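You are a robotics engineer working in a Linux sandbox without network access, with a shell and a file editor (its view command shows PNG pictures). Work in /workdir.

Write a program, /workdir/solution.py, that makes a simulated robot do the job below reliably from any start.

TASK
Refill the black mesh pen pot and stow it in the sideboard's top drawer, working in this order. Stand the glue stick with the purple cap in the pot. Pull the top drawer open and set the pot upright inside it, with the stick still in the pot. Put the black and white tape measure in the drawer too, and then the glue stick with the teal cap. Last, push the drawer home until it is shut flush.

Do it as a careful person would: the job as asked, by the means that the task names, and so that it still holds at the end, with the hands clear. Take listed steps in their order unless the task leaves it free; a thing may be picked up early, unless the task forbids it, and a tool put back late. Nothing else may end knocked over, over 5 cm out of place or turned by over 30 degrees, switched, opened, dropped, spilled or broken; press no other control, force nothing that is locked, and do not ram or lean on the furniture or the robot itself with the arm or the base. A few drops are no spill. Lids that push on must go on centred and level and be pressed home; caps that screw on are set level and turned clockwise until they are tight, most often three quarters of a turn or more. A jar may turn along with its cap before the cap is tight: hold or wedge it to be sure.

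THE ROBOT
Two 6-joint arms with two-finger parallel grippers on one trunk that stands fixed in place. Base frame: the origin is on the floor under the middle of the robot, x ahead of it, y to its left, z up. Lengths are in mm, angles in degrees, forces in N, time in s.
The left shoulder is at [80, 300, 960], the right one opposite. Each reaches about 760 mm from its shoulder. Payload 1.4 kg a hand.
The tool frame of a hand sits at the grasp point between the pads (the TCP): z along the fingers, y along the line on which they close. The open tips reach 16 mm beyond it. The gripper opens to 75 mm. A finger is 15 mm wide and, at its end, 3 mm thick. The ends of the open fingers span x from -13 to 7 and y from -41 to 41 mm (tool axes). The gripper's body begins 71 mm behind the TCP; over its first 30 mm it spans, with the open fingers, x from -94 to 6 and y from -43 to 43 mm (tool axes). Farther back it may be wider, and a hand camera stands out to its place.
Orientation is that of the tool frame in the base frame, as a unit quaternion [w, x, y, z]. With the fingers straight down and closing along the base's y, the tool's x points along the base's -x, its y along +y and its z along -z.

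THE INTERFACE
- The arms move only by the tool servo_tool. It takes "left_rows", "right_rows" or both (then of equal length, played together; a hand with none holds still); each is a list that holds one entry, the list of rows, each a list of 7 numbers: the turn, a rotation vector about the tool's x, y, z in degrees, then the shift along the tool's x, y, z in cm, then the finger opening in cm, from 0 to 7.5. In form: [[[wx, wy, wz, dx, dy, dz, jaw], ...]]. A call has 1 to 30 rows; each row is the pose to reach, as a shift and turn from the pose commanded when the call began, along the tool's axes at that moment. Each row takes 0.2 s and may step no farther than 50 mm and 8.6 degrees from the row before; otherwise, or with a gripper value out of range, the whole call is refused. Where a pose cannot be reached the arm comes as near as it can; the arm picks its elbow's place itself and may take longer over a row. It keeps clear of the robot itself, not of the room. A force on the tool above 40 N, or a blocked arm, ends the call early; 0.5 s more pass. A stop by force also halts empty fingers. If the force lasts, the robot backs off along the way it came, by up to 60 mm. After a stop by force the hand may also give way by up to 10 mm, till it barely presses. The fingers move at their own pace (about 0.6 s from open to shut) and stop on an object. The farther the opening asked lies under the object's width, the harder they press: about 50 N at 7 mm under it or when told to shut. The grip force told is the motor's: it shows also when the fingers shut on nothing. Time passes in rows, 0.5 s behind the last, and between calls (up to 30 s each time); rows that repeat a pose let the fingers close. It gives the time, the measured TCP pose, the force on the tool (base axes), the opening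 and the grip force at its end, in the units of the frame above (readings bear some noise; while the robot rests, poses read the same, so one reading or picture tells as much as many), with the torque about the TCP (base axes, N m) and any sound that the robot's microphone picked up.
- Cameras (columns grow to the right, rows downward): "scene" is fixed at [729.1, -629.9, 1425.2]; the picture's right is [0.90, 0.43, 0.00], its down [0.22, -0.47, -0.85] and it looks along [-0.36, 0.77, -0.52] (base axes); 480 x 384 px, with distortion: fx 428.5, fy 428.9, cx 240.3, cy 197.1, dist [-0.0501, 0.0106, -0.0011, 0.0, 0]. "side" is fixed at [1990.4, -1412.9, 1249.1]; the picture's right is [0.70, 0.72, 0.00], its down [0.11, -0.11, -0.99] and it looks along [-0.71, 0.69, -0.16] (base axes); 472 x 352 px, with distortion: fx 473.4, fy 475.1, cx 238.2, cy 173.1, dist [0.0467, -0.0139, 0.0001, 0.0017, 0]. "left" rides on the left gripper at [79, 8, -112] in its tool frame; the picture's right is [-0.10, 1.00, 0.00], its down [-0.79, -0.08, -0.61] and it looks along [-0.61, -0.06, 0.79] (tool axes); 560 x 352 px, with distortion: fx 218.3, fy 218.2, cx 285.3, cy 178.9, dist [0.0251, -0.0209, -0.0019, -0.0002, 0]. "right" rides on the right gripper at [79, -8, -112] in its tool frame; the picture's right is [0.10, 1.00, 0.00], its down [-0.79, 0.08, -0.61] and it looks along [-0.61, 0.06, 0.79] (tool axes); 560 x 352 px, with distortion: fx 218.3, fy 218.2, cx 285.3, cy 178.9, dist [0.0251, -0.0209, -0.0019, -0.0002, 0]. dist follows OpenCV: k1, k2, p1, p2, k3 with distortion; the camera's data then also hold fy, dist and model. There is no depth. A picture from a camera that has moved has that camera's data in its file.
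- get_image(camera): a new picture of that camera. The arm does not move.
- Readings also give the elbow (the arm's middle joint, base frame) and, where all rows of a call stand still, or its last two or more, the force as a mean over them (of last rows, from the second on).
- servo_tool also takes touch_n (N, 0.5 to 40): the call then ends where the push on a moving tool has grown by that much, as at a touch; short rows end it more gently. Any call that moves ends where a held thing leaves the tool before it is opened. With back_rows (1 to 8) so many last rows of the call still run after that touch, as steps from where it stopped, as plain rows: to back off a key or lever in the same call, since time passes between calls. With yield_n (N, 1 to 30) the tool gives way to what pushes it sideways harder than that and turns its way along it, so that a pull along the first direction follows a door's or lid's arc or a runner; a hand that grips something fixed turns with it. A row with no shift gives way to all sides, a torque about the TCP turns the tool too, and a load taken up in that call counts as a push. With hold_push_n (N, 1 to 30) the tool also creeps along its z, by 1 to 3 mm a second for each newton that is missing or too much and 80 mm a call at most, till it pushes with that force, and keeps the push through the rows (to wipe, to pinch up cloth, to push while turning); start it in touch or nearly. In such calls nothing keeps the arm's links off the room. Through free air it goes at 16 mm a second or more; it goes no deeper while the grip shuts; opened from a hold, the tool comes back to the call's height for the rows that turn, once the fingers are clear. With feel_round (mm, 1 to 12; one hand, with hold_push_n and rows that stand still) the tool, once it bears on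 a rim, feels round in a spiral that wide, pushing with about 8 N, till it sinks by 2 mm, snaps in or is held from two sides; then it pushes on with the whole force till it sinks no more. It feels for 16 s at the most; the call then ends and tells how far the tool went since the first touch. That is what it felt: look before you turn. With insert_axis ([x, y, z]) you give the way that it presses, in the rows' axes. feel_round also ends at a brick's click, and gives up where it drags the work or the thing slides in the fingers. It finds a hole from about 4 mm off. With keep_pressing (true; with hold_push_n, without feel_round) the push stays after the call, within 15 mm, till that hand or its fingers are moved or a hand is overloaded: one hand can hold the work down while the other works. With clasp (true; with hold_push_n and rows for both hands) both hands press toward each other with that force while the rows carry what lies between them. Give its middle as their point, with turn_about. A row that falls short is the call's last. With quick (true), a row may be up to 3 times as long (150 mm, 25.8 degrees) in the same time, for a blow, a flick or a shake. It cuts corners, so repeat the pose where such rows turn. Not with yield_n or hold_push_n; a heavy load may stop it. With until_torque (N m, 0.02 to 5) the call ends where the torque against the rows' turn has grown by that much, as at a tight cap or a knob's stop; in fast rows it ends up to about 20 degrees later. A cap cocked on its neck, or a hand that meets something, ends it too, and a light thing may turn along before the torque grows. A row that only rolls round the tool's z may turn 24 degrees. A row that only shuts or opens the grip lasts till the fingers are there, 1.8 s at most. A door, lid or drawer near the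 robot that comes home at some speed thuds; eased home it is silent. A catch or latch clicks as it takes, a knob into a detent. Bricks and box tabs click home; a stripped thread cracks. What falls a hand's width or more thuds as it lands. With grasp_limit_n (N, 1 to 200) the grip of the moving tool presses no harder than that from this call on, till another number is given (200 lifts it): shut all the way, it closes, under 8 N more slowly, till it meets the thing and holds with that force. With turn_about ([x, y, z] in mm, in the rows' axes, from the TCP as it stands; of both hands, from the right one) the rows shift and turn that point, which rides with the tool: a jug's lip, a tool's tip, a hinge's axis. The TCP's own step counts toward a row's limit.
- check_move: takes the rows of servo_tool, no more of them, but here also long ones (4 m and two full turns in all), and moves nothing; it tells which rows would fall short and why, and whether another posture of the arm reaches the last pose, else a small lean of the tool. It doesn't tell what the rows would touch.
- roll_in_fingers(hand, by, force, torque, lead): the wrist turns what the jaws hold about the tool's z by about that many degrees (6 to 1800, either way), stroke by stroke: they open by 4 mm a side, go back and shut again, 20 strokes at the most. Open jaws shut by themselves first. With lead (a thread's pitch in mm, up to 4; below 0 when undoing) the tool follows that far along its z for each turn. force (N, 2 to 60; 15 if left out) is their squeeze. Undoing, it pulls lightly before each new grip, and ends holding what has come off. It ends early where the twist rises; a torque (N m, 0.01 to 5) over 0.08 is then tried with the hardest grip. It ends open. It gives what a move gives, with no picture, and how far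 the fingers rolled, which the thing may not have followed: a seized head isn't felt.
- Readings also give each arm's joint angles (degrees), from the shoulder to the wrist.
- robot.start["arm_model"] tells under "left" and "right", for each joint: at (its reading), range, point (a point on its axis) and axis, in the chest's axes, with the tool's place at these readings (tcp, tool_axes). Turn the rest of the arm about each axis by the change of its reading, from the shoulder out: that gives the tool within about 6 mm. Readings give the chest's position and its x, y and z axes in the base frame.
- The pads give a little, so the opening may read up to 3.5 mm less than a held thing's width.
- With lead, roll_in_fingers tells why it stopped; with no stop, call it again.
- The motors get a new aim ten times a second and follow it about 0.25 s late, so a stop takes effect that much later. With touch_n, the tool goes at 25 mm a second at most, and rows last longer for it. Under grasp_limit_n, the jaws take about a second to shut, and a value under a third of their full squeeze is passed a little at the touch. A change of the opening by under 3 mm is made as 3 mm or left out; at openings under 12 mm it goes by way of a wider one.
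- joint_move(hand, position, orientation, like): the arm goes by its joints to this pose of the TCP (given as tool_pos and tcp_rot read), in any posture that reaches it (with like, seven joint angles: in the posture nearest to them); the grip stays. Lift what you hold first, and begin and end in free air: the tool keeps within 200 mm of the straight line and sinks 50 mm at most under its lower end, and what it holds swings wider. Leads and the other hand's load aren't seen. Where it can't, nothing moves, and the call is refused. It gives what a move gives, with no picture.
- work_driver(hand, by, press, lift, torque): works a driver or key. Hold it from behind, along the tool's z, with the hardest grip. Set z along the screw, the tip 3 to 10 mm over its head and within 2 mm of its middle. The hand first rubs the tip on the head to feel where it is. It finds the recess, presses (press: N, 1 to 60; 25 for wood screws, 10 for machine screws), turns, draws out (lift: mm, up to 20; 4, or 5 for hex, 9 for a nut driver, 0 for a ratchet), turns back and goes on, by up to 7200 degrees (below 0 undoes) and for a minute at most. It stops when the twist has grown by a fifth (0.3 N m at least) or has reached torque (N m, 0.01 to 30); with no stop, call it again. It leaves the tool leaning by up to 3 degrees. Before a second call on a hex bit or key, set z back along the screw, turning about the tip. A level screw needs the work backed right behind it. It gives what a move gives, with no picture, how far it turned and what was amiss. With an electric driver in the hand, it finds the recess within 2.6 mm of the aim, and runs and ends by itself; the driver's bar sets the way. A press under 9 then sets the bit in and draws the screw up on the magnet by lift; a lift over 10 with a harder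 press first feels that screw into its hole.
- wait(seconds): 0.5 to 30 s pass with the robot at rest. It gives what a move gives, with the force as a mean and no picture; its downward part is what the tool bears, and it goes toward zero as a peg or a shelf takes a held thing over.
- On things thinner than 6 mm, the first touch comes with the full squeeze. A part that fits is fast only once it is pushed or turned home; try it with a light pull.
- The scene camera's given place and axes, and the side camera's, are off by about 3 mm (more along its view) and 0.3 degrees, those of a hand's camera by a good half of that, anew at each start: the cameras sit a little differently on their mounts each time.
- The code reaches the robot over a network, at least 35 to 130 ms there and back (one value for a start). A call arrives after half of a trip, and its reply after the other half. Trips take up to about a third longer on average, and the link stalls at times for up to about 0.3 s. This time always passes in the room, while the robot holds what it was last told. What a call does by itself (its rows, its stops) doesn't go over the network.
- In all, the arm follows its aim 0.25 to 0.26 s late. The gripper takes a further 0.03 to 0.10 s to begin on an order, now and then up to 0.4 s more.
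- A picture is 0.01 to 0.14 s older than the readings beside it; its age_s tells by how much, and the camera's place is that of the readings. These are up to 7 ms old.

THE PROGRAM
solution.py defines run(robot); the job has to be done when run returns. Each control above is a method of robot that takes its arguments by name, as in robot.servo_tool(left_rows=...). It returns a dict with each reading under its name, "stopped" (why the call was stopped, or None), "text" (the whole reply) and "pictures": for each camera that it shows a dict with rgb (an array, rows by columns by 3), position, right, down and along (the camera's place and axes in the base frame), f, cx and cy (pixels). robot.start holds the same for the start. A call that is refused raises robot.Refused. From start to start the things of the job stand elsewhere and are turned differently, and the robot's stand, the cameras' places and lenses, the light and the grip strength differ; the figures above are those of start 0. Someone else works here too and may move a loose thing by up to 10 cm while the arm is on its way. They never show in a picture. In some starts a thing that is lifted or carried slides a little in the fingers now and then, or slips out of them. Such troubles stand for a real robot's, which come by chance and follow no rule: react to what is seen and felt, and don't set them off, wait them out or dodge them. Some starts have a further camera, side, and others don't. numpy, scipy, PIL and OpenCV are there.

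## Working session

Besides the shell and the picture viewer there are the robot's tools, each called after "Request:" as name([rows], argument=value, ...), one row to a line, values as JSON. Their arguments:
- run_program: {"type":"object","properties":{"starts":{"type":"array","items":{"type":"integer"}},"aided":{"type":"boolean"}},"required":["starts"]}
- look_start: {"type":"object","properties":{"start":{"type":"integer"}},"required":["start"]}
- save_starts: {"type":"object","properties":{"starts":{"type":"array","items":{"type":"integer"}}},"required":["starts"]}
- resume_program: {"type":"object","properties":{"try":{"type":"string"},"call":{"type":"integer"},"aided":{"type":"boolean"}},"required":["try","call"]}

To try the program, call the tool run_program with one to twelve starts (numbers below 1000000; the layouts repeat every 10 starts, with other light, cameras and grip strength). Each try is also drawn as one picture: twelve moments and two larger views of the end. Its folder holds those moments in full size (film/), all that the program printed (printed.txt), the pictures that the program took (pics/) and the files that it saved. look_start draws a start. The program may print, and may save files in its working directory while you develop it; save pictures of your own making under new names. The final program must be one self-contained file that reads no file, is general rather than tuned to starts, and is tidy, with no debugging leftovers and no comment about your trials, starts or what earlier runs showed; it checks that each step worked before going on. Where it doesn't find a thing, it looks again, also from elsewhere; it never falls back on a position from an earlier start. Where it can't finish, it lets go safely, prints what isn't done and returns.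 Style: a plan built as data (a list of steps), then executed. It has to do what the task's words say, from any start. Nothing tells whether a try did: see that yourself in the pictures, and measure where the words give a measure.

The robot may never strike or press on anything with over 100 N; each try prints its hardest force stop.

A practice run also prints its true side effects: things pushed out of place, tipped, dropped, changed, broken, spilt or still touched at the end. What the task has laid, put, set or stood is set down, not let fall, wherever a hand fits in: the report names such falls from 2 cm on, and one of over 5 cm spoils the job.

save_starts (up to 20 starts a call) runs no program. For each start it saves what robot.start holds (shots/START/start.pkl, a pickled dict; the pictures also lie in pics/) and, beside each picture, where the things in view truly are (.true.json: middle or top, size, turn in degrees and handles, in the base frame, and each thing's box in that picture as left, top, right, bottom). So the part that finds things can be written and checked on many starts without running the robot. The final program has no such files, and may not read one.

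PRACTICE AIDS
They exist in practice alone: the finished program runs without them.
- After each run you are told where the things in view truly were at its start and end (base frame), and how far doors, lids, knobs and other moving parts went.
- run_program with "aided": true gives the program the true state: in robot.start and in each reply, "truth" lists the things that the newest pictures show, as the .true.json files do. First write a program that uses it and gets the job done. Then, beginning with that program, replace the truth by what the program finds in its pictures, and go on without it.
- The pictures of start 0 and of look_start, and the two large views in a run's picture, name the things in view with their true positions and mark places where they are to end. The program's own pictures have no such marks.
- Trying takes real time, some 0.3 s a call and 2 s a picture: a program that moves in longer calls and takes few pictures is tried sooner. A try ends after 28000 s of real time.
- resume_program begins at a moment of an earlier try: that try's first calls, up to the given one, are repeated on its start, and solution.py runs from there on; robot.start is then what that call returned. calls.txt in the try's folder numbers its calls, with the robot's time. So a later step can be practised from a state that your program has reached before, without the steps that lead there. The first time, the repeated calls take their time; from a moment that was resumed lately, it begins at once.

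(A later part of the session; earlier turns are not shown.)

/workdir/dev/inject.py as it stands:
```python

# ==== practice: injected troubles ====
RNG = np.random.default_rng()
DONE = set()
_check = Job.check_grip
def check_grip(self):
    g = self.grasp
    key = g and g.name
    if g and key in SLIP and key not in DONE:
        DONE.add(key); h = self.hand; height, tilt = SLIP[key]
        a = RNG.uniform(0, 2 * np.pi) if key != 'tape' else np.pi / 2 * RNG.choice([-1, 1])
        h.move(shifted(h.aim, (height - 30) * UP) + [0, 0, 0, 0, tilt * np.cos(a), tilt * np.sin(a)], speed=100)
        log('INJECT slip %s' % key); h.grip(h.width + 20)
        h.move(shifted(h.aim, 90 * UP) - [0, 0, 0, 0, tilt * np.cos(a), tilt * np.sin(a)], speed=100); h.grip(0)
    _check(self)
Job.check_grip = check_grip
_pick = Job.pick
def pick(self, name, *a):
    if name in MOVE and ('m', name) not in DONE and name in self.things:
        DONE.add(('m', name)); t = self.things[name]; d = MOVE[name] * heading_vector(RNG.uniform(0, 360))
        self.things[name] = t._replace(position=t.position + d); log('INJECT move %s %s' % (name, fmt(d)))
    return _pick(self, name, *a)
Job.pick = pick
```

```bash
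cd /workdir && ls && ls dev && wc -l dev/p_*.py && cat build.sh inj.sh && cat dev/p_motion.py
```

```text
build.sh
dev
inj.sh
mont.py
pics
runs
shots
solution.py
start0
tab.py
view
base.py
calib.py
cols.py
crops.py
data.py
dbg.py
e1.py
e2.py
e3.py
ed.py
edit.py
fake.py
g1.py
g2.py
inject.py
jumps.py
knobs1.py
lib.py
log.py
m.py
mkresume.py
ortho.py
p_job.py
p_job_v1.py
p_motion.py
p_motion_v1.py
p_vision.py
p_vision_v1.py
pull.py
push.py
resume_tail.py
show.py
slides.py
snaps.py
t1.py
t2.py
t3.py
t4.py
t5.py
t6.py
t7.py
t8.py
t9.py
t_board.py
t_btn.py
t_edge.py
t_fp.py
t_hand.py
t_in.py
t_knob.py
t_scene.py
t_shape.py
troubles.py
util.py
   693 dev/p_job.py
   612 dev/p_job_v1.py
   294 dev/p_motion.py
   282 dev/p_motion_v1.py
   296 dev/p_vision.py
   294 dev/p_vision_v1.py
  2471 total
#!/bin/sh
cd /workdir/dev; cat p_motion.py p_vision.py p_job.py > ../solution.py; [ "$1" = final ] || cat log.py >> ../solution.py
python3 -m py_compile ../solution.py && wc -l ../solution.py; rm -rf ../__pycache__
#!/bin/sh
# inj.sh "SLIP dict" "MOVE dict"
/workdir/build.sh; printf '\nSLIP = %s\nMOVE = %s\n' "$1" "$2" >> /workdir/solution.py; cat /workdir/dev/inject.py >> /workdir/solution.py
import itertools
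from collections import namedtuple
from dataclasses import dataclass

import cv2
import numpy as np
from scipy.ndimage import map_coordinates
from scipy.spatial.transform import Rotation

UP = np.array([0.0, 0.0, 1.0])

# The sideboard, in its own axes: u to the right along its front, v into it and z up,
# from the floor under the knob of the shut top drawer.
TOP_Z, TOP_U, TOP_V = 800.0, 695.0, (10.0, 430.0)
FRONT_V, KNOB_Z, KNOB_WIDTH = 22.0, 660.0, 34.0
FLOOR_Z, INSIDE_U, INSIDE_V = 576.0, 185.0, (54.0, 373.0)

STICK_R, STICK_H, CAP_Z, LYING_GRIP = 12.3, 97.0, 58.0, 78.0
POT_R, POT_H, POT_FLOOR = 39.0, 98.0, 4.0

ENOUGH_PULL, PUSHED_V = 180.0, 6.0
CAMERA = np.array([79.0, 0.0, -112.0])


class Trouble(Exception):
    """A step did not work out."""


class Missing(Trouble):
    """A thing is not to be found on the sideboard's top."""


def heading_vector(degrees):
    return np.array([np.cos(np.radians(degrees)), np.sin(np.radians(degrees)), 0.0])


def wrap(degrees):
    return (degrees + 180.0) % 360.0 - 180.0


def ring(radius, *heights, count=24):
    return np.array([radius * heading_vector(a) + z * UP for z in heights for a in np.arange(count) * 360 / count])


def cuboid(xs, ys, zs):
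    return np.array(list(itertools.product(xs, ys, zs)), float).reshape(-1, 3)


def pose(position, heading, lean, bank=0.0):
    """A hand pose: x, y, z, its heading, its lean forward from straight down, and its bank about the heading."""
    return np.array([*position, heading, lean, bank], float)


def shifted(p, shift):
    return np.r_[p[:3] + shift, p[3:]]


def tool_axes(poses):
    """The tool's axes, as the columns of a matrix, for one pose or many."""
    return Rotation.from_euler("ZXY", poses[..., [3, 5, 4]] * [1, 1, -1] + [0, 0, 180], degrees=True).as_matrix()


def line(start, end, step=20.0, turn=5.0):
    """Poses on the way from start to end, without the start."""
    count = np.ceil(max(np.linalg.norm(end[:3] - start[:3]) / step, np.abs(end[3:] - start[3:]).max() / turn, 1))
    return start + np.arange(1, count + 1)[:, None] / count * (end - start)


class Arm:
    """Reach and shape of one arm."""

    WRIST = np.array([43.9, 0.0, 166.3])
    UPPER, FORE, LINK, SHOULDER, CRANK = 264.0, 252.3, 74.0, 20.0, 13.75
    LOW = np.array([-148.0, -88.0, 25.0, -88.0, 2.0, -118.0])
    HIGH = np.array([173.0, 118.0, 175.0, 88.0, 178.0, 118.0])

    def __init__(self, side):
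        self.sign = 1.0 if side == "left" else -1.0
        self.base = np.array([60.0, 300.0 * self.sign, 960.0])
        self.unreached = []

    def azimuth(self, point):
        return np.degrees(np.arctan2(point[1] - self.base[1], point[0] - self.base[0]))

    def unwound(self, heading, point):
        """The same heading, within half a turn of the arm's direction to the point."""
        return self.azimuth(point) + wrap(heading - self.azimuth(point))

    def solve(self, poses):
        """For each pose, the degrees left to the nearest joint limit, and spheres round the links."""
        axes = tool_axes(poses)
        wrist = poses[:, :3] - axes @ self.WRIST - self.base
        swing = np.arctan2(wrist[:, 1], wrist[:, 0])
        out = np.stack([np.cos(swing), np.sin(swing), 0 * swing], -1)
        x, z = axes[..., 0], axes[..., 2]
        sideways = np.arcsin(np.clip(np.cross(out, z)[:, 2], -1, 1))
        pitch = np.arctan2((z * out).sum(-1), z[:, 2]) % (2 * np.pi)
        hinge = -np.cos(pitch)[:, None] * out + np.sin(pitch)[:, None] * UP
        roll = np.arctan2((np.cross(x, hinge) * z).sum(-1), -(hinge * x).sum(-1))
        r = np.hypot(wrist[:, 0], wrist[:, 1]) - self.SHOULDER - self.LINK * np.sin(pitch)
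        h = wrist[:, 2] - self.LINK * np.cos(pitch)
        span = np.hypot(r, h)
        a, b = self.UPPER, self.FORE
        lift = np.arctan2(r, h) - np.arccos(np.clip((a * a + span ** 2 - b * b) / (2 * a * span), -1, 1))
        bend = np.arccos(np.clip((span ** 2 - a * a - b * b) / (2 * a * b), -1, 1)) + np.radians(self.CRANK)
        joints = np.degrees(np.stack(
            [-self.sign * swing, lift, bend, pitch - lift - bend, np.pi / 2 + sideways, roll], -1))
        spare = np.minimum(joints - self.LOW, self.HIGH - joints).min(-1) - np.maximum(span - a - b, 0)
        for p in self.unreached:
            spare = np.minimum(spare, np.abs((poses - p) / [4, 4, 4, 1, 1, 1]).max(1) - 5)
        shoulder = self.base + self.SHOULDER * out
        elbow = shoulder + a * (np.sin(lift)[:, None] * out + np.cos(lift)[:, None] * UP)
        joint = shoulder + r[:, None] * out + h[:, None] * UP
        links = [self.base + wrist + 65 * hinge] + [joint + t * (elbow - joint) for t in (0, 0.25, 0.5, 0.75, 1)]
        return spare, np.stack(links, 1), np.array([42.0, 50.0, 45.0, 45.0, 45.0, 55.0])

    def spheres(self, opening):
        """Spheres (x, y, z, radius) round the fingers and round the rest of the hand, in tool axes."""
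        finger = [(-2, 2, 8, 9), (-16, 4, -10, 13), (0, 4, -10, 8), (-5, 11, -35, 13), (-35, 11, -38, 15)]
        knuckle = [(-10, 21, -66, 17), (-44, 21, -66, 17), (-76, 21, -76, 17)]
        fingers, body = ([(x, s * (opening / 2 + y), z, r) for x, y, z, r in part for s in (-1, 1)]
                         for part in (finger, knuckle))
        body += [(x, y, -90, 25) for x in (-20, -68) for y in (-25, 25)]
        body += [(-44, 0, -125, 36), (-44, 0, -166, 40), (82, 8 * self.sign, -116, 22), (40, 0, -125, 12)]
        return np.array(fingers, float), np.array(body, float)


def solid(centre, yaw, half, z_range, rounding=0.0):
    """An upright box with rounded corners; with no half widths it is a cylinder."""
    return [centre[0], centre[1], np.radians(yaw), half[0], half[1], rounding, *z_range]


def distance(points, solids):
    """Signed distance from each point to the nearest of the solids."""
    nearest = np.full(points.shape[:-1], np.inf)
    for x, y, yaw, half_a, half_b, rounding, low, high in solids:
        dx, dy = points[..., 0] - x, points[..., 1] - y
        a = np.abs(dx * np.cos(yaw) + dy * np.sin(yaw)) - half_a
        b = np.abs(dy * np.cos(yaw) - dx * np.sin(yaw)) - half_b
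        flat = np.hypot(np.maximum(a, 0), np.maximum(b, 0)) + np.minimum(np.maximum(a, b), 0) - rounding
        tall = np.maximum(low - points[..., 2], points[..., 2] - high)
        gap = np.hypot(np.maximum(flat, 0), np.maximum(tall, 0)) + np.minimum(np.maximum(flat, tall), 0)
        nearest = np.minimum(nearest, gap)
    return nearest


@dataclass
class Sideboard:
    origin: np.ndarray
    yaw: float
    pulled: float = 0.0

    @property
    def u(self):
        return heading_vector(self.yaw)

    @property
    def v(self):
        return heading_vector(self.yaw + 90)

    def point(self, u, v, z):
        return self.origin + np.multiply.outer(u, self.u) + np.multiply.outer(v, self.v) + np.multiply.outer(z, UP)

    def local(self, points):
        return (points - self.origin) @ np.stack([self.u, self.v, UP], 1)

    def top(self):
        return self.point(*cuboid(np.arange(-TOP_U, TOP_U, 6), np.arange(*TOP_V, 6), (TOP_Z,)).T)

    def floor(self):
        """Points of the drawer's floor, as far as it is drawn out."""
        return self.point(*cuboid(np.arange(-INSIDE_U, INSIDE_U, 5),
                                  np.arange(INSIDE_V[0] - self.pulled, 40, 5), (FLOOR_Z,)).T)

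    def wood(self, eye):
        """Points that span the top, and the front too if the eye is low."""
        heights = [TOP_Z] if eye[2] > TOP_Z + 100 else np.arange(100, TOP_Z + 1, 50)
        return self.point(*cuboid(np.linspace(-TOP_U, TOP_U, 29), np.linspace(*TOP_V, 8), heights).T)

    def box(self, us, vs, zs):
        centre = self.point(np.mean(us), np.mean(vs), 0.0)
        return solid(centre, self.yaw, (np.ptp(us) / 2, np.ptp(vs) / 2), zs)

    def solids(self, knob=True):
        """The carcass with the wall behind it, and the drawer's front, rim, rails and knob."""
        out = self.pulled
        parts = [self.box((-TOP_U, TOP_U), TOP_V, (775, TOP_Z)),
                 self.box((-3000, 3000), (TOP_V[1] + 5, 900), (0, 3000)),
                 self.box((-228, 228), (22 - out, 42 - out), (543, 777)),
                 self.box((-200, 200), (42 - out, INSIDE_V[0] - out), (543, 690)),
                 self.box((-TOP_U, TOP_U), (22, TOP_V[1]), (0, 543))]
        for s in (-1, 1):
            parts += [self.box((s * INSIDE_U, s * 200), (42 - out, 22), (543, 722)),
                      self.box((s * 200, s * TOP_U), (22, TOP_V[1]), (0, 775))]
        return parts + ([self.box((-17, 17), (-9 - out, 22 - out), (KNOB_Z - 17, KNOB_Z + 17))] if knob else [])


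TRUNK = solid((30, 0), 0, (131, 432), (790, 860))


class Hand:
    """Drives one hand through poses and keeps its readings."""

    def __init__(self, robot, side):
        self.robot, self.side, self.arm = robot, side, Arm(side)
        self.clicked = self.was_stopped = False
        self.droop = Rotation.identity()
        self.read(robot.start)
        self.jaw = min(self.width, 75.0)
        self.take_reading_as_aim()
        self.rest = pose((270, 390 * self.arm.sign, 1040), 20 * self.arm.sign, 20)

    def read(self, reply):
        w, x, y, z = reply[self.side + "_tcp_rot"]
        self.axes = Rotation.from_quat([x, y, z, w]).as_matrix()
        self.position = np.array(reply[self.side + "_tool_pos"], float)
        self.force = np.array(reply[self.side + "_ft_force"], float)
        self.width = reply[self.side + "_grip_width"]
        self.clicked |= "click" in reply.get("heard", "")

    def take_reading_as_aim(self):
        heading, bank, pitch = Rotation.from_matrix(self.axes).as_euler("ZXY", degrees=True)
        self.aim = pose(self.position, self.arm.unwound(heading, self.position), wrap(180 - pitch), bank)
        self.aim_axes = self.axes

    def play(self, poses):
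        """Runs through the poses, one a row. Tells whether the hand got through unstopped."""
        for chunk in np.array_split(poses, np.ceil(len(poses) / 30)):
            turns = Rotation.from_matrix(self.aim_axes.T @ tool_axes(chunk)).as_rotvec(degrees=True)
            shifts = (chunk[:, :3] - self.aim[:3]) @ self.aim_axes / 10
            rows = np.c_[turns, shifts, np.full(len(chunk), self.jaw / 10)].tolist()
            reply = self.robot.servo_tool(**{self.side + "_rows": [rows]})
            self.read(reply)
            self.aim, self.aim_axes = chunk[-1].copy(), tool_axes(chunk[-1])
            twist = np.degrees(Rotation.from_matrix(self.aim_axes.T @ self.axes).magnitude())
            give = 24 + 2 * np.linalg.norm(self.force)
            if reply["stopped"] or np.linalg.norm(self.position - self.aim[:3]) > give or twist > give / 3:
                self.take_reading_as_aim()
                self.was_stopped = True
                return False
        if self.was_stopped:
            # The reading at the stop may have been taken under load, so it is taken anew.
            self.take_reading_as_aim()
            self.was_stopped = False
        return True

    def move(self, *waypoints, speed=180.0):
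        """Goes through the waypoints at so many mm a second, starting and ending gently."""
        knots = np.array([self.aim, *waypoints])
        legs = np.diff(knots, axis=0)
        rows = np.maximum(np.linalg.norm(legs[:, :3], axis=1) / (0.2 * speed),
                          np.linalg.norm(legs[:, 3:], axis=1) / min(6.5, speed / 20))
        marks = np.r_[0, np.cumsum(rows + 1e-6)]
        count = int(np.ceil(marks[-1])) + (2 if marks[-1] > 1 else 0)
        pace = np.minimum(1.0, np.minimum(np.arange(1, count + 1), np.arange(count, 0, -1)) * 0.35)
        times = np.cumsum(pace) / pace.sum() * marks[-1]
        poses = np.stack([np.interp(times, marks, column) for column in knots.T], 1)
        return self.play(np.vstack([poses, poses[-1]]))

    def settle(self, goal, speed=60.0, within=2.5):
        """Goes to the goal and takes out what the soft joints leave short of it."""
        done = self.move(goal, speed=speed)
        for _ in range(2):
            short = goal[:3] - self.position
            if not done or not within < np.linalg.norm(short) < 15 or np.linalg.norm(self.force) > 16:
                break
            done = self.move(shifted(self.aim, short))
        return done and np.linalg.norm(goal[:3] - self.position) < 10

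    def grip(self, opening):
        self.jaw = opening
        return self.play(np.tile(self.aim, (4, 1)))

    def correction(self):
        """The turn from the hand's attitude as it reads to its attitude as the camera has shown it."""
        return Rotation.from_matrix(self.axes @ self.droop.as_matrix() @ self.axes.T)

    def correct(self, turn):
        self.droop = Rotation.from_matrix(self.axes.T @ turn.as_matrix() @ self.axes) * self.droop

    def hulls(self, with_arm):
        """Point sets whose hulls cover the fingers and the gripper's body, and the rest of the arm if asked."""
        half = self.width / 2
        parts = [np.vstack([cuboid(xs, (s * (half - 0.5), s * (half + thick)), (z,))
                            for xs, thick, z in (((-10, 8), 4, 17), ((-78, 8), 38, -58), ((-78, 8), 20, -75))])
                 for s in (-1, 1)] + [cuboid((-94, 8), (-52, 52), (-66, -110))]
        if with_arm:
            parts += [cuboid((-90, 0), (-45, 45), (-100, -210)), cuboid((0, 105), (-30, 30), (-95, -140))]
        parts = [self.position + part @ self.axes.T for part in parts]
        if with_arm:
            joints = np.vstack([self.arm.solve(self.aim[None])[1][0], self.arm.base])
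            cube = cuboid(*[(-40, 40)] * 3)
            parts += [np.vstack([a + cube, b + cube]) for a, b in zip(joints, joints[1:])]
        return parts
```

```bash
cd /workdir && cat dev/p_vision.py
```

```text
# ---------------------------------------------------------------- seeing

def ramp(values, zero, one):
    return np.clip((values - zero) / (one - zero), 0.0, 1.0)


def colour_channels(rgb, region):
    """How well each pixel fits each colour, with the light's cast and level taken from the wood in the region."""
    logs = np.log(rgb + 6.0)
    level = logs.mean(-1)
    tint = cv2.GaussianBlur(logs[..., [0, 2]] - logs[..., [1]], (0, 0), 0.6)
    wood = usual = np.array([0.13, -0.24], np.float32)
    for radius in (0.16 if region.mean() > 0.9 else 0.22, 0.16, 0.12, 0.1, 0.08):
        like = (np.linalg.norm(tint - wood, axis=-1) < radius) & (level > 4.0) & region
        wood = np.median(tint[like], 0) if like.sum() > 1000 else usual
    level -= np.median(level[like]) if like.sum() > 1000 else 4.85
    tint += usual - wood

    def near(colour, inner, outer):
        return ramp(np.linalg.norm(tint - np.float32(colour), axis=-1), outer, inner)

    red, blue = tint[..., 0], tint[..., 1]
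    return {"wood": near((0.16, -0.28), 0.13, 0.22) * ramp(level, -0.9, -0.6),
            "dark": near((0.0, 0.0), 0.33, 0.5) * ramp(level, -0.4, -0.9),
            "black": near((0.0, 0.0), 0.2, 0.4) * ramp(level, -0.6, -1.4),
            "white": near((0.0, 0.0), 0.1, 0.2) * ramp(level, -0.6, -0.25),
            "purple": ramp(blue, 0.1, 0.35) * ramp(red, 0.02, 0.15),
            "teal": ramp(red, -0.2, -0.4) * ramp(blue, -0.2, -0.1),
            "green": ramp(red, -0.02, -0.15) * ramp(blue, -0.12, -0.25)}


class View:
    """A picture without its distortion, split into colours."""

    def __init__(self, picture, on_hand, board=None):
        self.on_hand = on_hand
        self.origin = np.array(picture["position"], float)
        self.axes = Rotation.from_matrix(np.array([picture[k] for k in ("right", "down", "along")]).T).as_matrix()
        self.focal = np.array([picture["f"], picture["fy"]])
        self.centre = np.array([picture["cx"], picture["cy"]])
        lens = np.vstack([np.c_[np.diag(self.focal), self.centre], UP])
        maps = cv2.initUndistortRectifyMap(lens, np.array(picture["dist"], float), None, lens,
                                           picture["rgb"].shape[1::-1], cv2.CV_32F)
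        self.rgb = cv2.remap(picture["rgb"], *maps, cv2.INTER_CUBIC, None, cv2.BORDER_REPLICATE).astype(np.float32)
        self.seen = cv2.remap(np.ones(self.rgb.shape[:2], np.uint8), *maps, cv2.INTER_NEAREST) > 0
        self.colours = colour_channels(self.rgb, self.region(board.wood(self.origin)) if board else self.seen)

    def turn_about(self, pivot, turn):
        self.origin, self.axes = pivot + turn.apply(self.origin - pivot), turn.as_matrix() @ self.axes

    def depth(self, points):
        return (points - self.origin) @ self.axes[:, 2]

    def project(self, points):
        local = (points - self.origin) @ self.axes
        return self.centre + self.focal * local[..., :2] / np.maximum(local[..., 2:], 1.0)

    def region(self, points):
        """The part of the picture that the hull of the points covers, with a narrow margin."""
        mask = np.zeros(self.seen.shape, np.uint8)
        points = points[self.depth(points) > 10]
        if len(points) > 2:
            hull = cv2.convexHull(np.round(self.project(points)).astype(np.int32))
            cv2.fillConvexPoly(mask, hull, 1)
            cv2.polylines(mask, [hull], True, 1, 6)
        return mask > 0

    def hide(self, points):
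        self.seen &= ~self.region(points)

    def sample(self, image, pixels):
        """The image's values at the pixels; NaN where they are hidden."""
        image = np.where(self.seen, image, np.float32("nan"))
        return map_coordinates(image, [pixels[..., 1], pixels[..., 0]], order=1, cval=np.nan)


Outline = namedtuple("Outline", "colour points sign facing", defaults=(1.0, None))
Outline.__doc__ = "The hull of the points has the colour inside (sign 1) or outside (-1), if it faces the camera."
Sighting = namedtuple("Sighting", "position turn quality form", defaults=(None,))


def stick_outlines(colour):
    return [Outline(colour, np.vstack([ring(STICK_R, CAP_Z, STICK_H - 2), ring(STICK_R - 2, STICK_H)])),
            Outline("white", ring(STICK_R, 0, CAP_Z))]


def pot_outlines():
    """The base, the rim, and the opening within the rim as it shows from the pot's +x side."""
    opening = ring(36.3, 94.5, count=32)
    opening[:, 2] += 3.2 * np.clip(opening[:, 0] / 12, -1, 1)
    return [Outline("dark", ring(40, 0, 7, count=32)), Outline("dark", ring(40, 91, POT_H - 0.5, count=32)),
            Outline("dark", opening, -1.0)]


def tape_outlines():
    arch = [(34 * np.cos(a), 32 + 33 * np.sin(a)) for a in np.radians(np.arange(-15, 196, 15))] + [(33, 0), (-33, 0)]
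    faces = [ring(27, s * 15.5)[:, [0, 2, 1]] + 32 * UP for s in (-1, 1)]
    case = np.array([(x, y, z) for x, z in arch for y in (-14.9, 14.9)])
    button = np.array([(35 * np.cos(a), y, 32 + 35 * np.sin(a)) for a in np.radians([34, 48, 62]) for y in (-7, 7)])
    labels = [Outline("white", face, facing=np.sign(face[0]) * [0, 1, 0]) for face in faces]
    return [Outline("dark", case), Outline("white", button, facing=np.array([0.55, 0, 0.83])), *labels]


def bottle_outlines():
    body = ring(1, 0, 70) * [52, 29, 1]
    label = ring(1, 8, 95, count=36) * [52, 29, 1]
    return [Outline("green", ring(17, 203, 226, count=12)), Outline("green", cuboid((-46, -35), (-5, 5), (198, 236))),
            Outline("green", label[label[:, 1] < -12], facing=np.array([0, -1, 0])), Outline("wood", body, -1.0)]


def knob_outline(u, z):
    head = np.vstack([ring(KNOB_WIDTH / 2 * np.cos(a), 11 * np.sin(a)) for a in np.radians(np.arange(-75, 76, 25))])
    return Outline("black", head[:, [0, 2, 1]] + [u, 0, z])


def toppled(outlines, axis, shift):
    """The outlines of a thing that has fallen over about one of its axes."""
    turn = Rotation.from_euler(axis, 90, degrees=True)
    return [o._replace(points=turn.apply(o.points) + shift, facing=None if o.facing is None else turn.apply(o.facing))
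            for o in outlines]


OUTLINES = {
    "knob": [knob_outline(0, 0)],
    "knobs": [knob_outline(0, 0), knob_outline(0, -236), knob_outline(-265, 0), knob_outline(265, 0)],
    "sideboard": [Outline("wood", np.vstack([cuboid(np.linspace(-TOP_U, TOP_U, 29), TOP_V, (TOP_Z - 20, TOP_Z)),
                                             cuboid(np.linspace(-680, 680, 29), (22, TOP_V[1]), (100,))]))],
}


def contrast(view, outlines, positions, turns, slack):
    """For each placing of a thing, how well its outlines part their colours from the surroundings, up to 1."""
    angles = np.arange(32) * np.pi / 16
    normals = np.stack([np.cos(angles), np.sin(angles)], 1)
    gap = (1.0 + slack * view.focal[0] / np.maximum(view.depth(positions), 50))[:, None, None] * normals
    total, weight = 0.0, 0.0
    for outline in outlines:
        pixels = view.project(positions[:, None] + outline.points @ turns.transpose(0, 2, 1))
        corners = np.take_along_axis(pixels, (pixels @ normals[::2].T).argmax(1)[..., None], 1)
        border = np.stack([corners, (corners + np.roll(corners, -1, 1)) / 2], 2).reshape(-1, 32, 2)
        inner, outer = (view.sample(view.colours[outline.colour], border + s * gap) for s in (-1, 1))
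        steps = np.nan_to_num(outline.sign * (inner - outer), nan=0.2).mean(1)
        shown = 1.0 if outline.facing is None else facing(view, positions, turns @ outline.facing)
        total, weight = total + shown * steps, weight + shown
    return total / weight


def facing(view, positions, normals):
    towards = view.origin - positions
    return ramp((towards * normals).sum(-1) / np.linalg.norm(towards, axis=-1), 0.25, 0.6)


def edges(view, outline, position, turn, reach):
    """Points along an outline, with the normal there, the edge found within reach, and its strength."""
    depths = view.depth(position + turn.apply(outline.points))
    points = outline.points[depths >= min(20, np.sort(depths)[-3])]
    pixels = view.project(position + turn.apply(points))
    order = cv2.convexHull(pixels.astype(np.float32), returnPoints=False)[:, 0]
    order = np.r_[order, order[0]]
    sides = np.diff(pixels[order], axis=0)
    lengths = np.linalg.norm(sides, axis=1)
    along = np.r_[0, np.cumsum(np.minimum(lengths, 300))]
    marks = np.arange(0, along[-1], max(2.0, along[-1] / 300))
    side = np.searchsorted(along, marks, "right") - 1
    points = np.stack([np.interp(marks, along, column) for column in points[order].T], 1)
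    normals = sides[side, ::-1] * [1, -1] / lengths[side, None]
    pixels = view.project(position + turn.apply(points))

    offsets = np.arange(-reach - 2, reach + 2.1, 0.5)
    probes = pixels[:, None] + offsets[:, None] * normals[:, None]
    colour = outline.sign * view.sample(view.colours[outline.colour], probes)
    rgb = np.stack([view.sample(view.rgb[..., k], probes) for k in range(3)], -1)
    colour, rgb = ((np.roll(a, 1, 0) + a + np.roll(a, -1, 0)) / 3 for a in (colour, rgb))
    step = (colour[:, :-8] + colour[:, 2:-6] - colour[:, 6:-2] - colour[:, 8:]) / 2
    slope = np.linalg.norm(rgb[:, 3:-5] - rgb[:, 5:-3], axis=-1)
    offsets = offsets[4:-4]
    merit = np.nan_to_num(ramp(step, 0.1, 0.35) * slope) * np.exp(-(offsets / (reach + 1)) ** 2)
    rows, best = np.arange(len(points)), np.clip(merit.argmax(1), 1, len(offsets) - 2)
    before, peak, after = (np.nan_to_num(slope[rows, best + k]) for k in (-1, 0, 1))
    found = offsets[best] + np.clip(0.25 * (after - before) / np.maximum(2 * peak - before - after, 1e-3), -0.5, 0.5)
    strength = np.where(np.isnan(step[:, len(offsets) // 2]), np.nan, np.nan_to_num(ramp(step[rows, best], 0.1, 0.4)))
    return points, normals, pixels + found[:, None] * normals, strength


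def refine(view, outlines, position, turn, spread, slack):
    """Fits a thing's outlines to edges up to slack mm away; spread is how far its position and turn may be off."""
    def placing(change):
        return position + change[:3], Rotation.from_rotvec(change[3:], degrees=True) * turn

    def misses(change):
        place, rotation = placing(change)
        return ((view.project(place + rotation.apply(points)) - targets) * normals).sum(1)

    change = np.zeros(6)
    widest = np.clip(slack * view.focal[0] / np.linalg.norm(position - view.origin), 4, 16)
    for reach in np.round(np.geomspace(widest, 2, 6)):
        place, rotation = placing(change)
        shown = [o for o in outlines if o.facing is None or facing(view, place, rotation.apply(o.facing)) > 0.5]
        found = [edges(view, outline, place, rotation, reach) for outline in shown]
        points, normals, targets, strength = map(np.concatenate, zip(*found))
        for _ in range(3):
            miss = misses(change)
            weights = np.nan_to_num(strength) / (1 + (3 * miss / reach) ** 2) ** 2
            slopes = np.stack([misses(change + 0.01 * e) - miss for e in np.eye(6)], 1) / 0.01
            prior = 1.0 / np.square(spread)
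            change -= np.linalg.solve(slopes.T * weights @ slopes + np.diag(prior),
                                      slopes.T * weights @ miss + prior * change)
    support = np.nan_to_num(strength * ramp(np.abs(misses(change)), 1.8, 0.9), nan=0.25)
    shares = np.concatenate([np.full(len(part[0]), 1 / len(part[0])) for part in found])
    return Sighting(*placing(change), np.average(support, weights=shares))


def search(view, outlines, positions, turns, spread, slack=2.0, tries=8):
    """The best fit among all the positions and turns; None if nothing there has the thing's colour."""
    first = outlines[0]
    probe = first.points.mean(0) + 0.7 * (first.points - first.points.mean(0))[::len(first.points) // 7]
    matrices = turns.as_matrix()
    colour = view.sample(view.colours[first.colour],
                         view.project(positions[:, None, None] + probe @ matrices.transpose(0, 2, 1)))
    in_view = (view.depth(positions + first.points.mean(0)) > 50)[:, None] & ~np.isnan(colour).all(-1)
    place, turn = np.nonzero(in_view & (np.nan_to_num(colour, nan=0.3).mean(-1) > 0.25))
    if not len(place):
        return None
    scores = np.concatenate([contrast(view, outlines, positions[place[part]], matrices[turn[part]], slack)
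                             for part in np.array_split(np.arange(len(place)), len(place) // 4000 + 1)])
    sightings = []
    while len(sightings) < tries and scores.max() > 0.1:
        k = scores.argmax()
        sightings.append(refine(view, outlines, positions[place[k]], turns[turn[k]], spread, 3 * slack))
        scores[np.linalg.norm(positions[place] - positions[place[k]], axis=1) < 4 * slack] = 0
    return max(sightings, key=lambda s: s.quality, default=None)


def yaws(*degrees):
    return Rotation.from_euler("z", np.array(degrees, float)[:, None], degrees=True)


def yaw_of(turn):
    x = turn.apply([1.0, 0.0, 0.0])
    return np.degrees(np.arctan2(x[1], x[0]))


def sight_sideboard(view):
    """Finds the wooden top with the wall rising behind it and the room beyond its ends."""
    wood = cuboid(np.linspace(-665, 665, 11), (40, 220, 405), (TOP_Z,))
    other = np.vstack([cuboid(np.linspace(-665, 665, 11), (TOP_V[1] + 25,), (TOP_Z + 10,)),
                       cuboid((-TOP_U - 35, TOP_U + 35), (60, 170, 280, 390), (TOP_Z + 10,))])
    signs = np.r_[np.full(len(wood), 1.0), np.full(len(other), -1.5)]
    image = cv2.GaussianBlur(view.colours["wood"], (0, 0), 1.5)
    origins = cuboid(np.arange(-600, 900, 30), np.arange(200, 760, 20), (0,))
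    placings = []
    for turn in yaws(*range(-90, 91, 3)):
        values = view.sample(image, view.project(turn.apply(origins)[:, None] + turn.apply(np.vstack([wood, other]))))
        scores = np.nan_to_num(values - 0.4) @ signs
        placings.append((scores.max(), turn.apply(origins[scores.argmax()]), turn))
    fits = [refine(view, OUTLINES["sideboard"], origin, turn, (60, 60, 2, 0.2, 0.2, 5), 50)
            for _, origin, turn in sorted(placings, key=lambda p: -p[0])[:3]]
    best = max(fits, key=lambda s: s.quality)
    return Sideboard(best.position * [1, 1, 0], yaw_of(best.turn)) if best.quality > 0.25 else None


def sight_knobs(view, board, outlines, near, reach, sure):
    """Looks for the top drawer's knob within reach (u, v, z) of the place given."""
    steps = cuboid(*(np.arange(-r, r + 1, step) for r, step in zip(reach, (6, 20 if view.on_hand else 6, 6))))
    rolls, spread = ((-3, 0, 3), (30, 30, 30, 4, 4, 4)) if view.on_hand else ((0,), (20, 20, 2, 0.3, 0.3, 1))
    turns = Rotation.from_euler("ZY", [(board.yaw, roll) for roll in rolls], degrees=True)
    found = search(view, OUTLINES[outlines], near + board.point(*steps.T) - board.origin, turns, spread, 4.0, 4)
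    return found.position if found and found.quality > sure else None


def sight_edge(view, board, vs, z):
    """The v, among these, of a front edge of the wood at this height; None if none shows."""
    us, slopes = np.arange(-160, 161, 8), np.arange(-0.12, 0.13, 0.015)
    lines = board.point(us, vs[:, None, None] + slopes[:, None] * us, z)
    behind, before = (view.sample(view.colours["wood"], view.project(lines + d * board.v)) for d in (4, -4))
    steps = np.nan_to_num(behind - before).mean(-1).max(-1)
    return vs[steps.argmax()] if steps.max() > 0.2 else None


def sight_clutter(view, board):
    """Points of the drawer's floor that are not seen to be clear."""
    points = board.point(*cuboid(np.arange(-160, 161, 4), np.arange(85 - board.pulled, -10, 4), (FLOOR_Z,)).T)
    logs = cv2.GaussianBlur(np.log(view.rgb + 6), (0, 0), 1.0)
    change = cv2.morphologyEx(logs, cv2.MORPH_GRADIENT, np.ones((3, 3))).max(-1)
    return points[~(view.sample(change, view.project(points)) < 0.3)]


def righting(sighting):
    """The turn that takes out the tilt which the hand's play gives to a sighting of a standing thing."""
    return Rotation.align_vectors([UP], [sighting.turn.apply(UP)])[0]


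def turned(sighting, pivot, turn):
    return sighting._replace(position=pivot + turn.apply(sighting.position - pivot), turn=turn * sighting.turn)
```

```bash
cd /workdir && sed -n 1,360p dev/p_job.py
```

```text
# ---------------------------------------------------------------- planning

Grip = namedtuple("Grip", "height opening widths release leans sides", defaults=(range(0, 51, 5), (0,)))
Grip.__doc__ = "How high to take a thing, how wide to open, the widths that show a hold, and how far to let go."
Form = namedtuple("Form", "outlines tiers sure grip is_round", defaults=(None, False))
Form.__doc__ = """One way for a thing to rest, about its foot. It takes up tiers (half length, rounding, low, high),
and a sighting of it counts from the quality sure on."""


def stick_forms(colour):
    outlines = stick_outlines(colour)
    return [Form(outlines, [(0, STICK_R, 0, STICK_H)], 0.5, Grip(86, 62, (17, 28), 10), is_round=True),
            Form(toppled(outlines, "y", (-LYING_GRIP, 0, STICK_R)), [(65, STICK_R, 0, 25)], 0.55,
                 Grip(20, 48, (17, 28), 10, range(-25, 46, 5)))]


# Each thing as it stands, and as it lies after a fall.
FORMS = {
    "purple stick": stick_forms("purple"),
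    "teal stick": stick_forms("teal"),
    "pot": [Form(pot_outlines(), [(0, 40, 0, 102)], 0.45, Grip(91, 28, (1.5, 10), 14, sides=(-42, 42)), is_round=True)],
    "tape": [Form(tape_outlines(), [(22, 17, 0, 67)], 0.6, Grip(46, 72, (26, 38), 16)),
             Form(toppled(tape_outlines()[::3], "x", (0, 32, 16)), [(0, 38, 0, 32)], 0.6,
                  Grip(22, 75, (55, 71), 10, range(0, 31, 5)))],
    "bottle": [Form(bottle_outlines(), [(24, 29, 0, 135), (16, 24, 0, 165), (0, 22, 0, 200), (40, 19, 195, 275)], 0.3)],
    "sponge": [Form([Outline("green", cuboid((-50, 50), (-35, 35), (24, 32)))], [(18, 35, 0, 25)], 0.4)],
}


class Grasp(namedtuple("Grasp", "name form heading lean side height")):
    """The hand's attitude, and how far to the left of the thing's foot and above it the pads sit."""

    def at(self, foot, above=0.0):
        beside = self.side * heading_vector(self.heading + 90)
        return pose(foot + beside + (self.height + above) * UP, self.heading, self.lean)

    def load(self):
        """Spheres round the held thing, in tool axes."""
        half, radius, low, high = self.form.tiers[0]
        inset = min(radius, (high - low) / 2)
        centres = np.unique(cuboid(np.linspace(-half, half, 4), (0,), np.linspace(low + inset, high - inset, 4)), axis=0)
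        hand = self._replace(heading=0).at(np.zeros(3))
        return np.c_[(centres - hand[:3]) @ tool_axes(hand), np.full(len(centres), radius)]


def thing_solids(thing):
    z = thing.position[2]
    return [solid(thing.position, yaw_of(thing.turn), (half, 0), (z + low, z + high), radius)
            for half, radius, low, high in thing.form.tiers]


def sight_form(view, form, places):
    """The best sighting of a thing in this form at the places, or None."""
    # A stick's white body does not show against the drawer's grey floor.
    by_cap = places[0, 2] < KNOB_Z and form.outlines[0].colour in ("purple", "teal")
    heights = [-12, 0, 12] if view.on_hand else [0]
    if view.on_hand and not form.is_round and form.tiers[0][3] < 30:
        heights.append(30)  # A lying stick may rest on the sponge.
    front = np.degrees(np.arctan2(-view.axes[1, 2], -view.axes[0, 2]))
    found = search(view, form.outlines[:1] if by_cap else form.outlines, np.vstack([places + z * UP for z in heights]),
                   yaws(front) if form.is_round else yaws(*range(0, 360, 15)),
                   (30, 30, 10, 2, 2, 30) if view.on_hand else (30, 30, 2, 1, 1, 30), 3.0 if view.on_hand else 2.0)
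    return found and found._replace(form=form)


def margins(arm, poses, opening, solids, load=None):
    """For each pose, the degrees to spare at the joints and the gap between the arm and the solids."""
    flat = poses.reshape(-1, 6)
    spare, links, radii = arm.solve(flat)
    spheres = np.vstack([*arm.spheres(opening), *([] if load is None else [load])])
    centres = flat[:, None, :3] + spheres[:, :3] @ tool_axes(flat).transpose(0, 2, 1)
    shoulder = solid(arm.base, 0, (0, 0), (800, 1030), 62)
    gap = np.minimum((distance(centres, solids + [shoulder]) - spheres[:, 3]).min(1),
                     (distance(links, solids) - radii).min(1))
    return spare.reshape(poses.shape[:-1]), gap.reshape(poses.shape[:-1])


def merit(arm, ways, opening, solids, load=None):
    """Rates each way, a row of poses. Below zero it is out of reach or runs into something."""
    spare, gap = (values.min(1) for values in margins(arm, np.asarray(ways), opening, solids, load))
    return 30 + np.minimum(gap, 35) + np.minimum(spare, 12) - 200 * (spare < 3) - 100 * (gap < 2)


def look_pose(target, height, heading, lean, angle=18.0):
    """The pose at this height from which the hand's camera shows the target just ahead of the fingers."""
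    camera = tool_axes(pose(np.zeros(3), 0, lean)) @ CAMERA
    back = (height + camera[2] - target[2]) * np.tan(np.radians(lean + angle)) + camera[0]
    return pose(target * [1, 1, 0] - back * heading_vector(heading) + height * UP, heading, lean)


def grasp_look(grasp, foot):
    return look_pose(grasp.at(foot, -35)[:3], foot[2] + 150, grasp.heading, grasp.lean)


def lifted(arm, p):
    """A pose above p that carries a thing clear of the others."""
    return shifted(p, 130 * UP - 30 * heading_vector(arm.azimuth(p)))


# ---------------------------------------------------------------- the job

class Job:
    def __init__(self, robot):
        self.robot = robot
        self.hands = [Hand(robot, "left"), Hand(robot, "right")]
        self.hand = self.hands[0]
        self.board = None
        self.things = {}
        self.fallen = set()
        self.home = None
        self.clutter = np.zeros((0, 3))
        self.stick_offset = np.zeros(3)
        self.grasp = None

    # Looking

    def view(self, camera=None):
        hand = self.hand
        camera = camera or hand.side
        view = View(self.robot.get_image(camera=camera)["pictures"][camera], camera == hand.side, self.board)
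        for other in self.hands:
            for hull in other.hulls(with_arm=other.side != camera):
                view.hide(hull)
        if self.grasp:
            load = self.grasp.load()
            corners = load[:, None, :3] + 0.85 * load[:, None, 3:] * cuboid(*[(-1, 1)] * 3)
            view.hide(hand.position + corners.reshape(-1, 3) @ hand.axes.T)
        if view.on_hand:
            view.turn_about(hand.position, hand.correction())
        return view

    def around(self, name, radius):
        """Places within the radius of where a thing was last seen."""
        steps = np.arange(-radius, radius + 1, 5)
        x, y, z = self.things[name].position
        return cuboid(x + steps, y + steps, (TOP_Z if z > KNOB_Z else FLOOR_Z,))

    def spot(self, name, view, places, sure=None, form=None):
        """Looks for a thing at the places, and notes where and how it rests. Tells whether it is there."""
        if name != "pot" and "pot" in self.things:
            places = places[np.linalg.norm(places - self.things["pot"].position, axis=1) > 42]
        forms = [form] if form else FORMS[name] if name in self.fallen else FORMS[name][:1]
        found = max(filter(None, (sight_form(view, form, places) for form in forms)),
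                    key=lambda sighting: sighting.quality, default=None)
        if found is None or found.quality < (sure or found.form.sure):
            return False
        pivot, turn = self.hand.position if view.on_hand else found.position, righting(found)
        self.things[name] = turned(found, pivot, turn)
        if view.on_hand and found.quality > 0.6 and found.form is FORMS[name][0]:
            view.turn_about(pivot, turn ** 0.7)
            self.hand.correct(turn ** 0.7)
        return True

    def spot_stick_in_pot(self, view):
        """Finds the purple cap within the pot's rim."""
        foot = self.things["pot"].position
        steps = np.arange(-32, 33, 4)
        places = cuboid(steps, steps, (POT_FLOOR, POT_FLOOR - 10))
        places = places[np.hypot(places[:, 0], places[:, 1]) < 33]
        cap = search(view, stick_outlines("purple")[:1], foot + places, yaws(0), (10, 10, 4, 10, 10, 1), 3.0, 3)
        if cap is None or cap.quality < 0.4:
            return False
        self.stick_offset = (cap.position + cap.turn.apply(90 * UP) - foot) * [1, 1, 0]
        return True

    def on_top(self):
        return [name for name, thing in self.things.items() if thing.form.grip and thing.position[2] > KNOB_Z]

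    def look_down(self, target, height, turn=0):
        """Takes the hand to where its camera shows the target from above. Tells whether there is such a pose."""
        arm = self.hand.arm
        options = cuboid(range(turn - 30, turn + 31, 15), [self.grasp.lean] if self.grasp else range(0, 41, 5), (0,))
        poses = np.array([look_pose(target, height, arm.azimuth(target) + t, lean, 20) for t, lean, _ in options])
        merits = merit(arm, poses[:, None], 75, self.solids()) - 0.2 * np.abs(options - [turn, 0, 0]).sum(1)
        if merits.max() > 0:
            self.travel(self.hand, poses[merits.argmax()])
        return merits.max() > 0

    def viewpoints(self):
        """Views of the whole top: from the scene camera, then from the hands at places along its front."""
        for hand in self.hands:
            self.travel(hand, hand.rest)
        yield self.view("scene")
        for u in (-300, 0, -550, 300):
            target = self.board.point(u, 200.0, TOP_Z)
            if not self.grasp:
                self.use_nearest(target)
            if self.look_down(target, 1030):
                yield self.view()

    def seek(self, *names):
        missing = list(names)
        for name in missing:
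            self.things.pop(name, None)
        for view in self.viewpoints():
            missing = [name for name in missing if not self.spot(name, view, self.board.top())]
            if not missing:
                return
        self.fallen.update(missing)
        raise Missing("cannot find the " + " or the ".join(missing))

    # Moving

    def solids(self, *without):
        parts = [TRUNK] + (self.board.solids() if self.board else [])
        for name, sighting in self.things.items():
            if name not in without:
                parts += thing_solids(sighting)
        return parts

    def use(self, hand):
        if hand is not self.hand:
            self.travel(self.hand, self.hand.rest)
        self.hand = hand

    def use_nearest(self, point):
        self.use(min(self.hands, key=lambda hand: np.linalg.norm(point - hand.arm.base)))

    def travel(self, hand, goal):
        """Takes the hand to the goal by the way with the most room."""
        start, held = hand.aim, self.grasp if hand is self.hand else None
        if np.abs(goal - start).max() < 1:
            return

        def raised(p, height, back):
            lean = p[4] if held else np.clip(p[4], 15, 45)
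            return pose([*(p[:3] - back * heading_vector(hand.arm.azimuth(p)))[:2], max(height, p[2])], p[3], lean)

        def rating(route):
            way = np.vstack([line(a, b) for a, b in zip([start] + route, route)])
            spare, gap = margins(hand.arm, way, max(hand.width, hand.jaw), self.solids(held and held.name),
                                 held and held.load())
            from_ends = np.minimum(*(np.linalg.norm(way[:, :3] - p[:3], axis=1) for p in (start, goal)))
            gap = gap + np.maximum(0, 25 - 0.4 * from_ends)
            return min(gap.min(), 40) + min(spare.min(), 6) - 200 * (spare.min() < 1) - 0.15 * len(way)

        routes = [[goal]]
        for height, back in itertools.product((860, 930, 980, 1030, 1070), (0, 50, 110, -50)):
            first, last = raised(start, height, back), raised(goal, height, back)
            routes += [[first, last, goal], [first, goal], [last, goal]]
        arrived = hand.move(*max(routes, key=rating), speed=120 if held else 180)
        self.check_grip()
        if not arrived:
            hand.arm.unreached.append(goal)
            raise Trouble(f"the {hand.side} arm was stopped on its way")

    def check_grip(self):
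        if self.grasp and self.hand.width < self.grasp.form.grip.widths[0]:
            name, self.grasp = self.grasp.name, None
            self.fallen.add(name)
            del self.things[name]
            self.hand.move(shifted(self.hand.aim, max(0, TOP_Z + 150 - self.hand.aim[2]) * UP), speed=80)
            raise Trouble(f"the {name} slipped out of the fingers")

    # Taking and setting down

    def plan_grasp(self, name, plan_drop):
        """The grasp with the most room, both here and where the thing is to go."""
        arm, thing = self.hand.arm, self.things[name]
        grip, foot, ahead = thing.form.grip, thing.position, arm.azimuth(thing.position)
        fans = ([ahead + np.arange(-100, 101, 10)] if thing.form.is_round else
                [np.array([arm.unwound(yaw_of(thing.turn) + turn, foot)]) for turn in (0, 180)])
        solids, options = [part for part in self.solids(name) if part[-1] > TOP_Z], []
        for headings, side, lean in itertools.product(fans, grip.sides, grip.leans):
            grasps = [Grasp(name, thing.form, heading, lean, side, grip.height) for heading in headings]
            ways = [[g.at(foot), g.at(foot, 40), grasp_look(g, foot), lifted(arm, g.at(foot))] for g in grasps]
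            merits = merit(arm, ways, grip.opening, solids) - 0.05 * np.abs(headings - ahead)
            if name == "pot":
                merits += [min(np.linalg.norm(self.stick_offset - 0.55 * side * heading_vector(g.heading + 90)), 28)
                           for g in grasps]
            grasp = grasps[merits.argmax()]
            if merits.max() > -70:
                options.append((merits.max() + plan_drop(grasp)[0] - 0.4 * abs(lean - 20), grasp))
        if not options:
            raise Trouble(f"the {name} is out of reach")
        return max(options, key=lambda option: option[0])[1]

    def look_over(self, name):
        """Finds a thing and its neighbours with the hand's camera. Tells whether it rests as it did."""
        view, before = self.view(), dict(self.things)
        if not self.spot(name, view, self.around(name, 140)):
            self.seek(name)
            return False
        shift = self.things[name].position - before[name].position
        stayed = np.linalg.norm(shift) < 45 and self.things[name].form is before[name].form
        if stayed:
            # The others were placed by the same camera, so they share this offset.
            self.things.update({other: thing._replace(position=thing.position + shift * [1, 1, 0])
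                                for other, thing in before.items() if other != name and thing.position[2] > KNOB_Z})
        for other in set(self.on_top()) - {name, self.grasp and self.grasp.name}:
            self.spot(other, view, self.around(other, 140), sure=0.7)
        if name == "pot" and not self.grasp:
            self.spot_stick_in_pot(view)
        return stayed

    def close_in(self, grasp):
        """Brings the open fingers round the thing, steering by the hand's camera."""
        hand, name = self.hand, grasp.name
        self.travel(hand, grasp.at(self.things[name].position, 50))
        for above, within in ((38, 6.0), (0, 4.0)):
            for _ in range(3):
                if not (hand.settle(grasp.at(self.things[name].position, above))
                        and self.spot(name, self.view(), self.around(name, 20), 0.4, grasp.form)):
                    return False
                off = grasp.at(self.things[name].position, above)[:3] - hand.position
                if np.linalg.norm(off * [1, 1, 0.3 if above else 0.6]) < within:
                    break
            if np.linalg.norm(off) > 12:
                return False
        return True

    def pick(self, name, plan_drop):
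        if name not in self.on_top():
            self.seek(name)
        for _ in range(6):
            self.use_nearest(self.things[name].position)
            hand = self.hand
            grasp = self.plan_grasp(name, plan_drop)
            grip = grasp.form.grip
            hand.jaw = grip.opening
            self.travel(hand, grasp_look(grasp, self.things[name].position))
            if not self.look_over(name):
                continue
            grasp = self.plan_grasp(name, plan_drop)
            if self.close_in(grasp):
                hand.grip(0)
                if grip.widths[0] < hand.width < grip.widths[1]:
                    break
                hand.grip(grip.opening)
            hand.move(shifted(hand.aim, 70 * UP), speed=60)
        else:
            raise Trouble(f"cannot get hold of the {name}")
        height = np.clip(hand.position[2] - TOP_Z, grip.height - 20, grip.height + 15)
        self.grasp = grasp._replace(side=np.sign(grasp.side) * POT_R, height=height)
        for goal, speed in ((shifted(hand.aim, 30 * UP), 50), (lifted(hand.arm, hand.aim), 100)):
            hand.move(goal, speed=speed)
            self.check_grip()

    def take(self, name, plan_drop):
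        """Picks a thing off the top. Tells if it is not there: it may have fallen where it was to go."""
        try:
            self.pick(name, plan_drop)
        except Missing as missing:
            print(missing)
        return self.grasp is not None

    def set_down(self, foot):
        """Lowers the held thing until it bears, lets go and lifts the fingers clear."""
        hand, grasp = self.hand, self.grasp
        while hand.aim[2] > grasp.at(foot, 26)[2]:
            lag = hand.position[2] - hand.aim[2]
            hand.move(shifted(hand.aim, -min(hand.aim[2] - grasp.at(foot, 20)[2], 45) * UP), speed=60)
            self.check_grip()
            if hand.position[2] - hand.aim[2] > max(lag, 0) + 14:
                hand.move(shifted(hand.aim, 70 * UP), speed=60)
                raise Trouble(f"the {grasp.name} met something on the way down")
        heights = [hand.position[2]]
        while len(heights) < 4 or heights[-4] - heights[-1] > 3.5:
```

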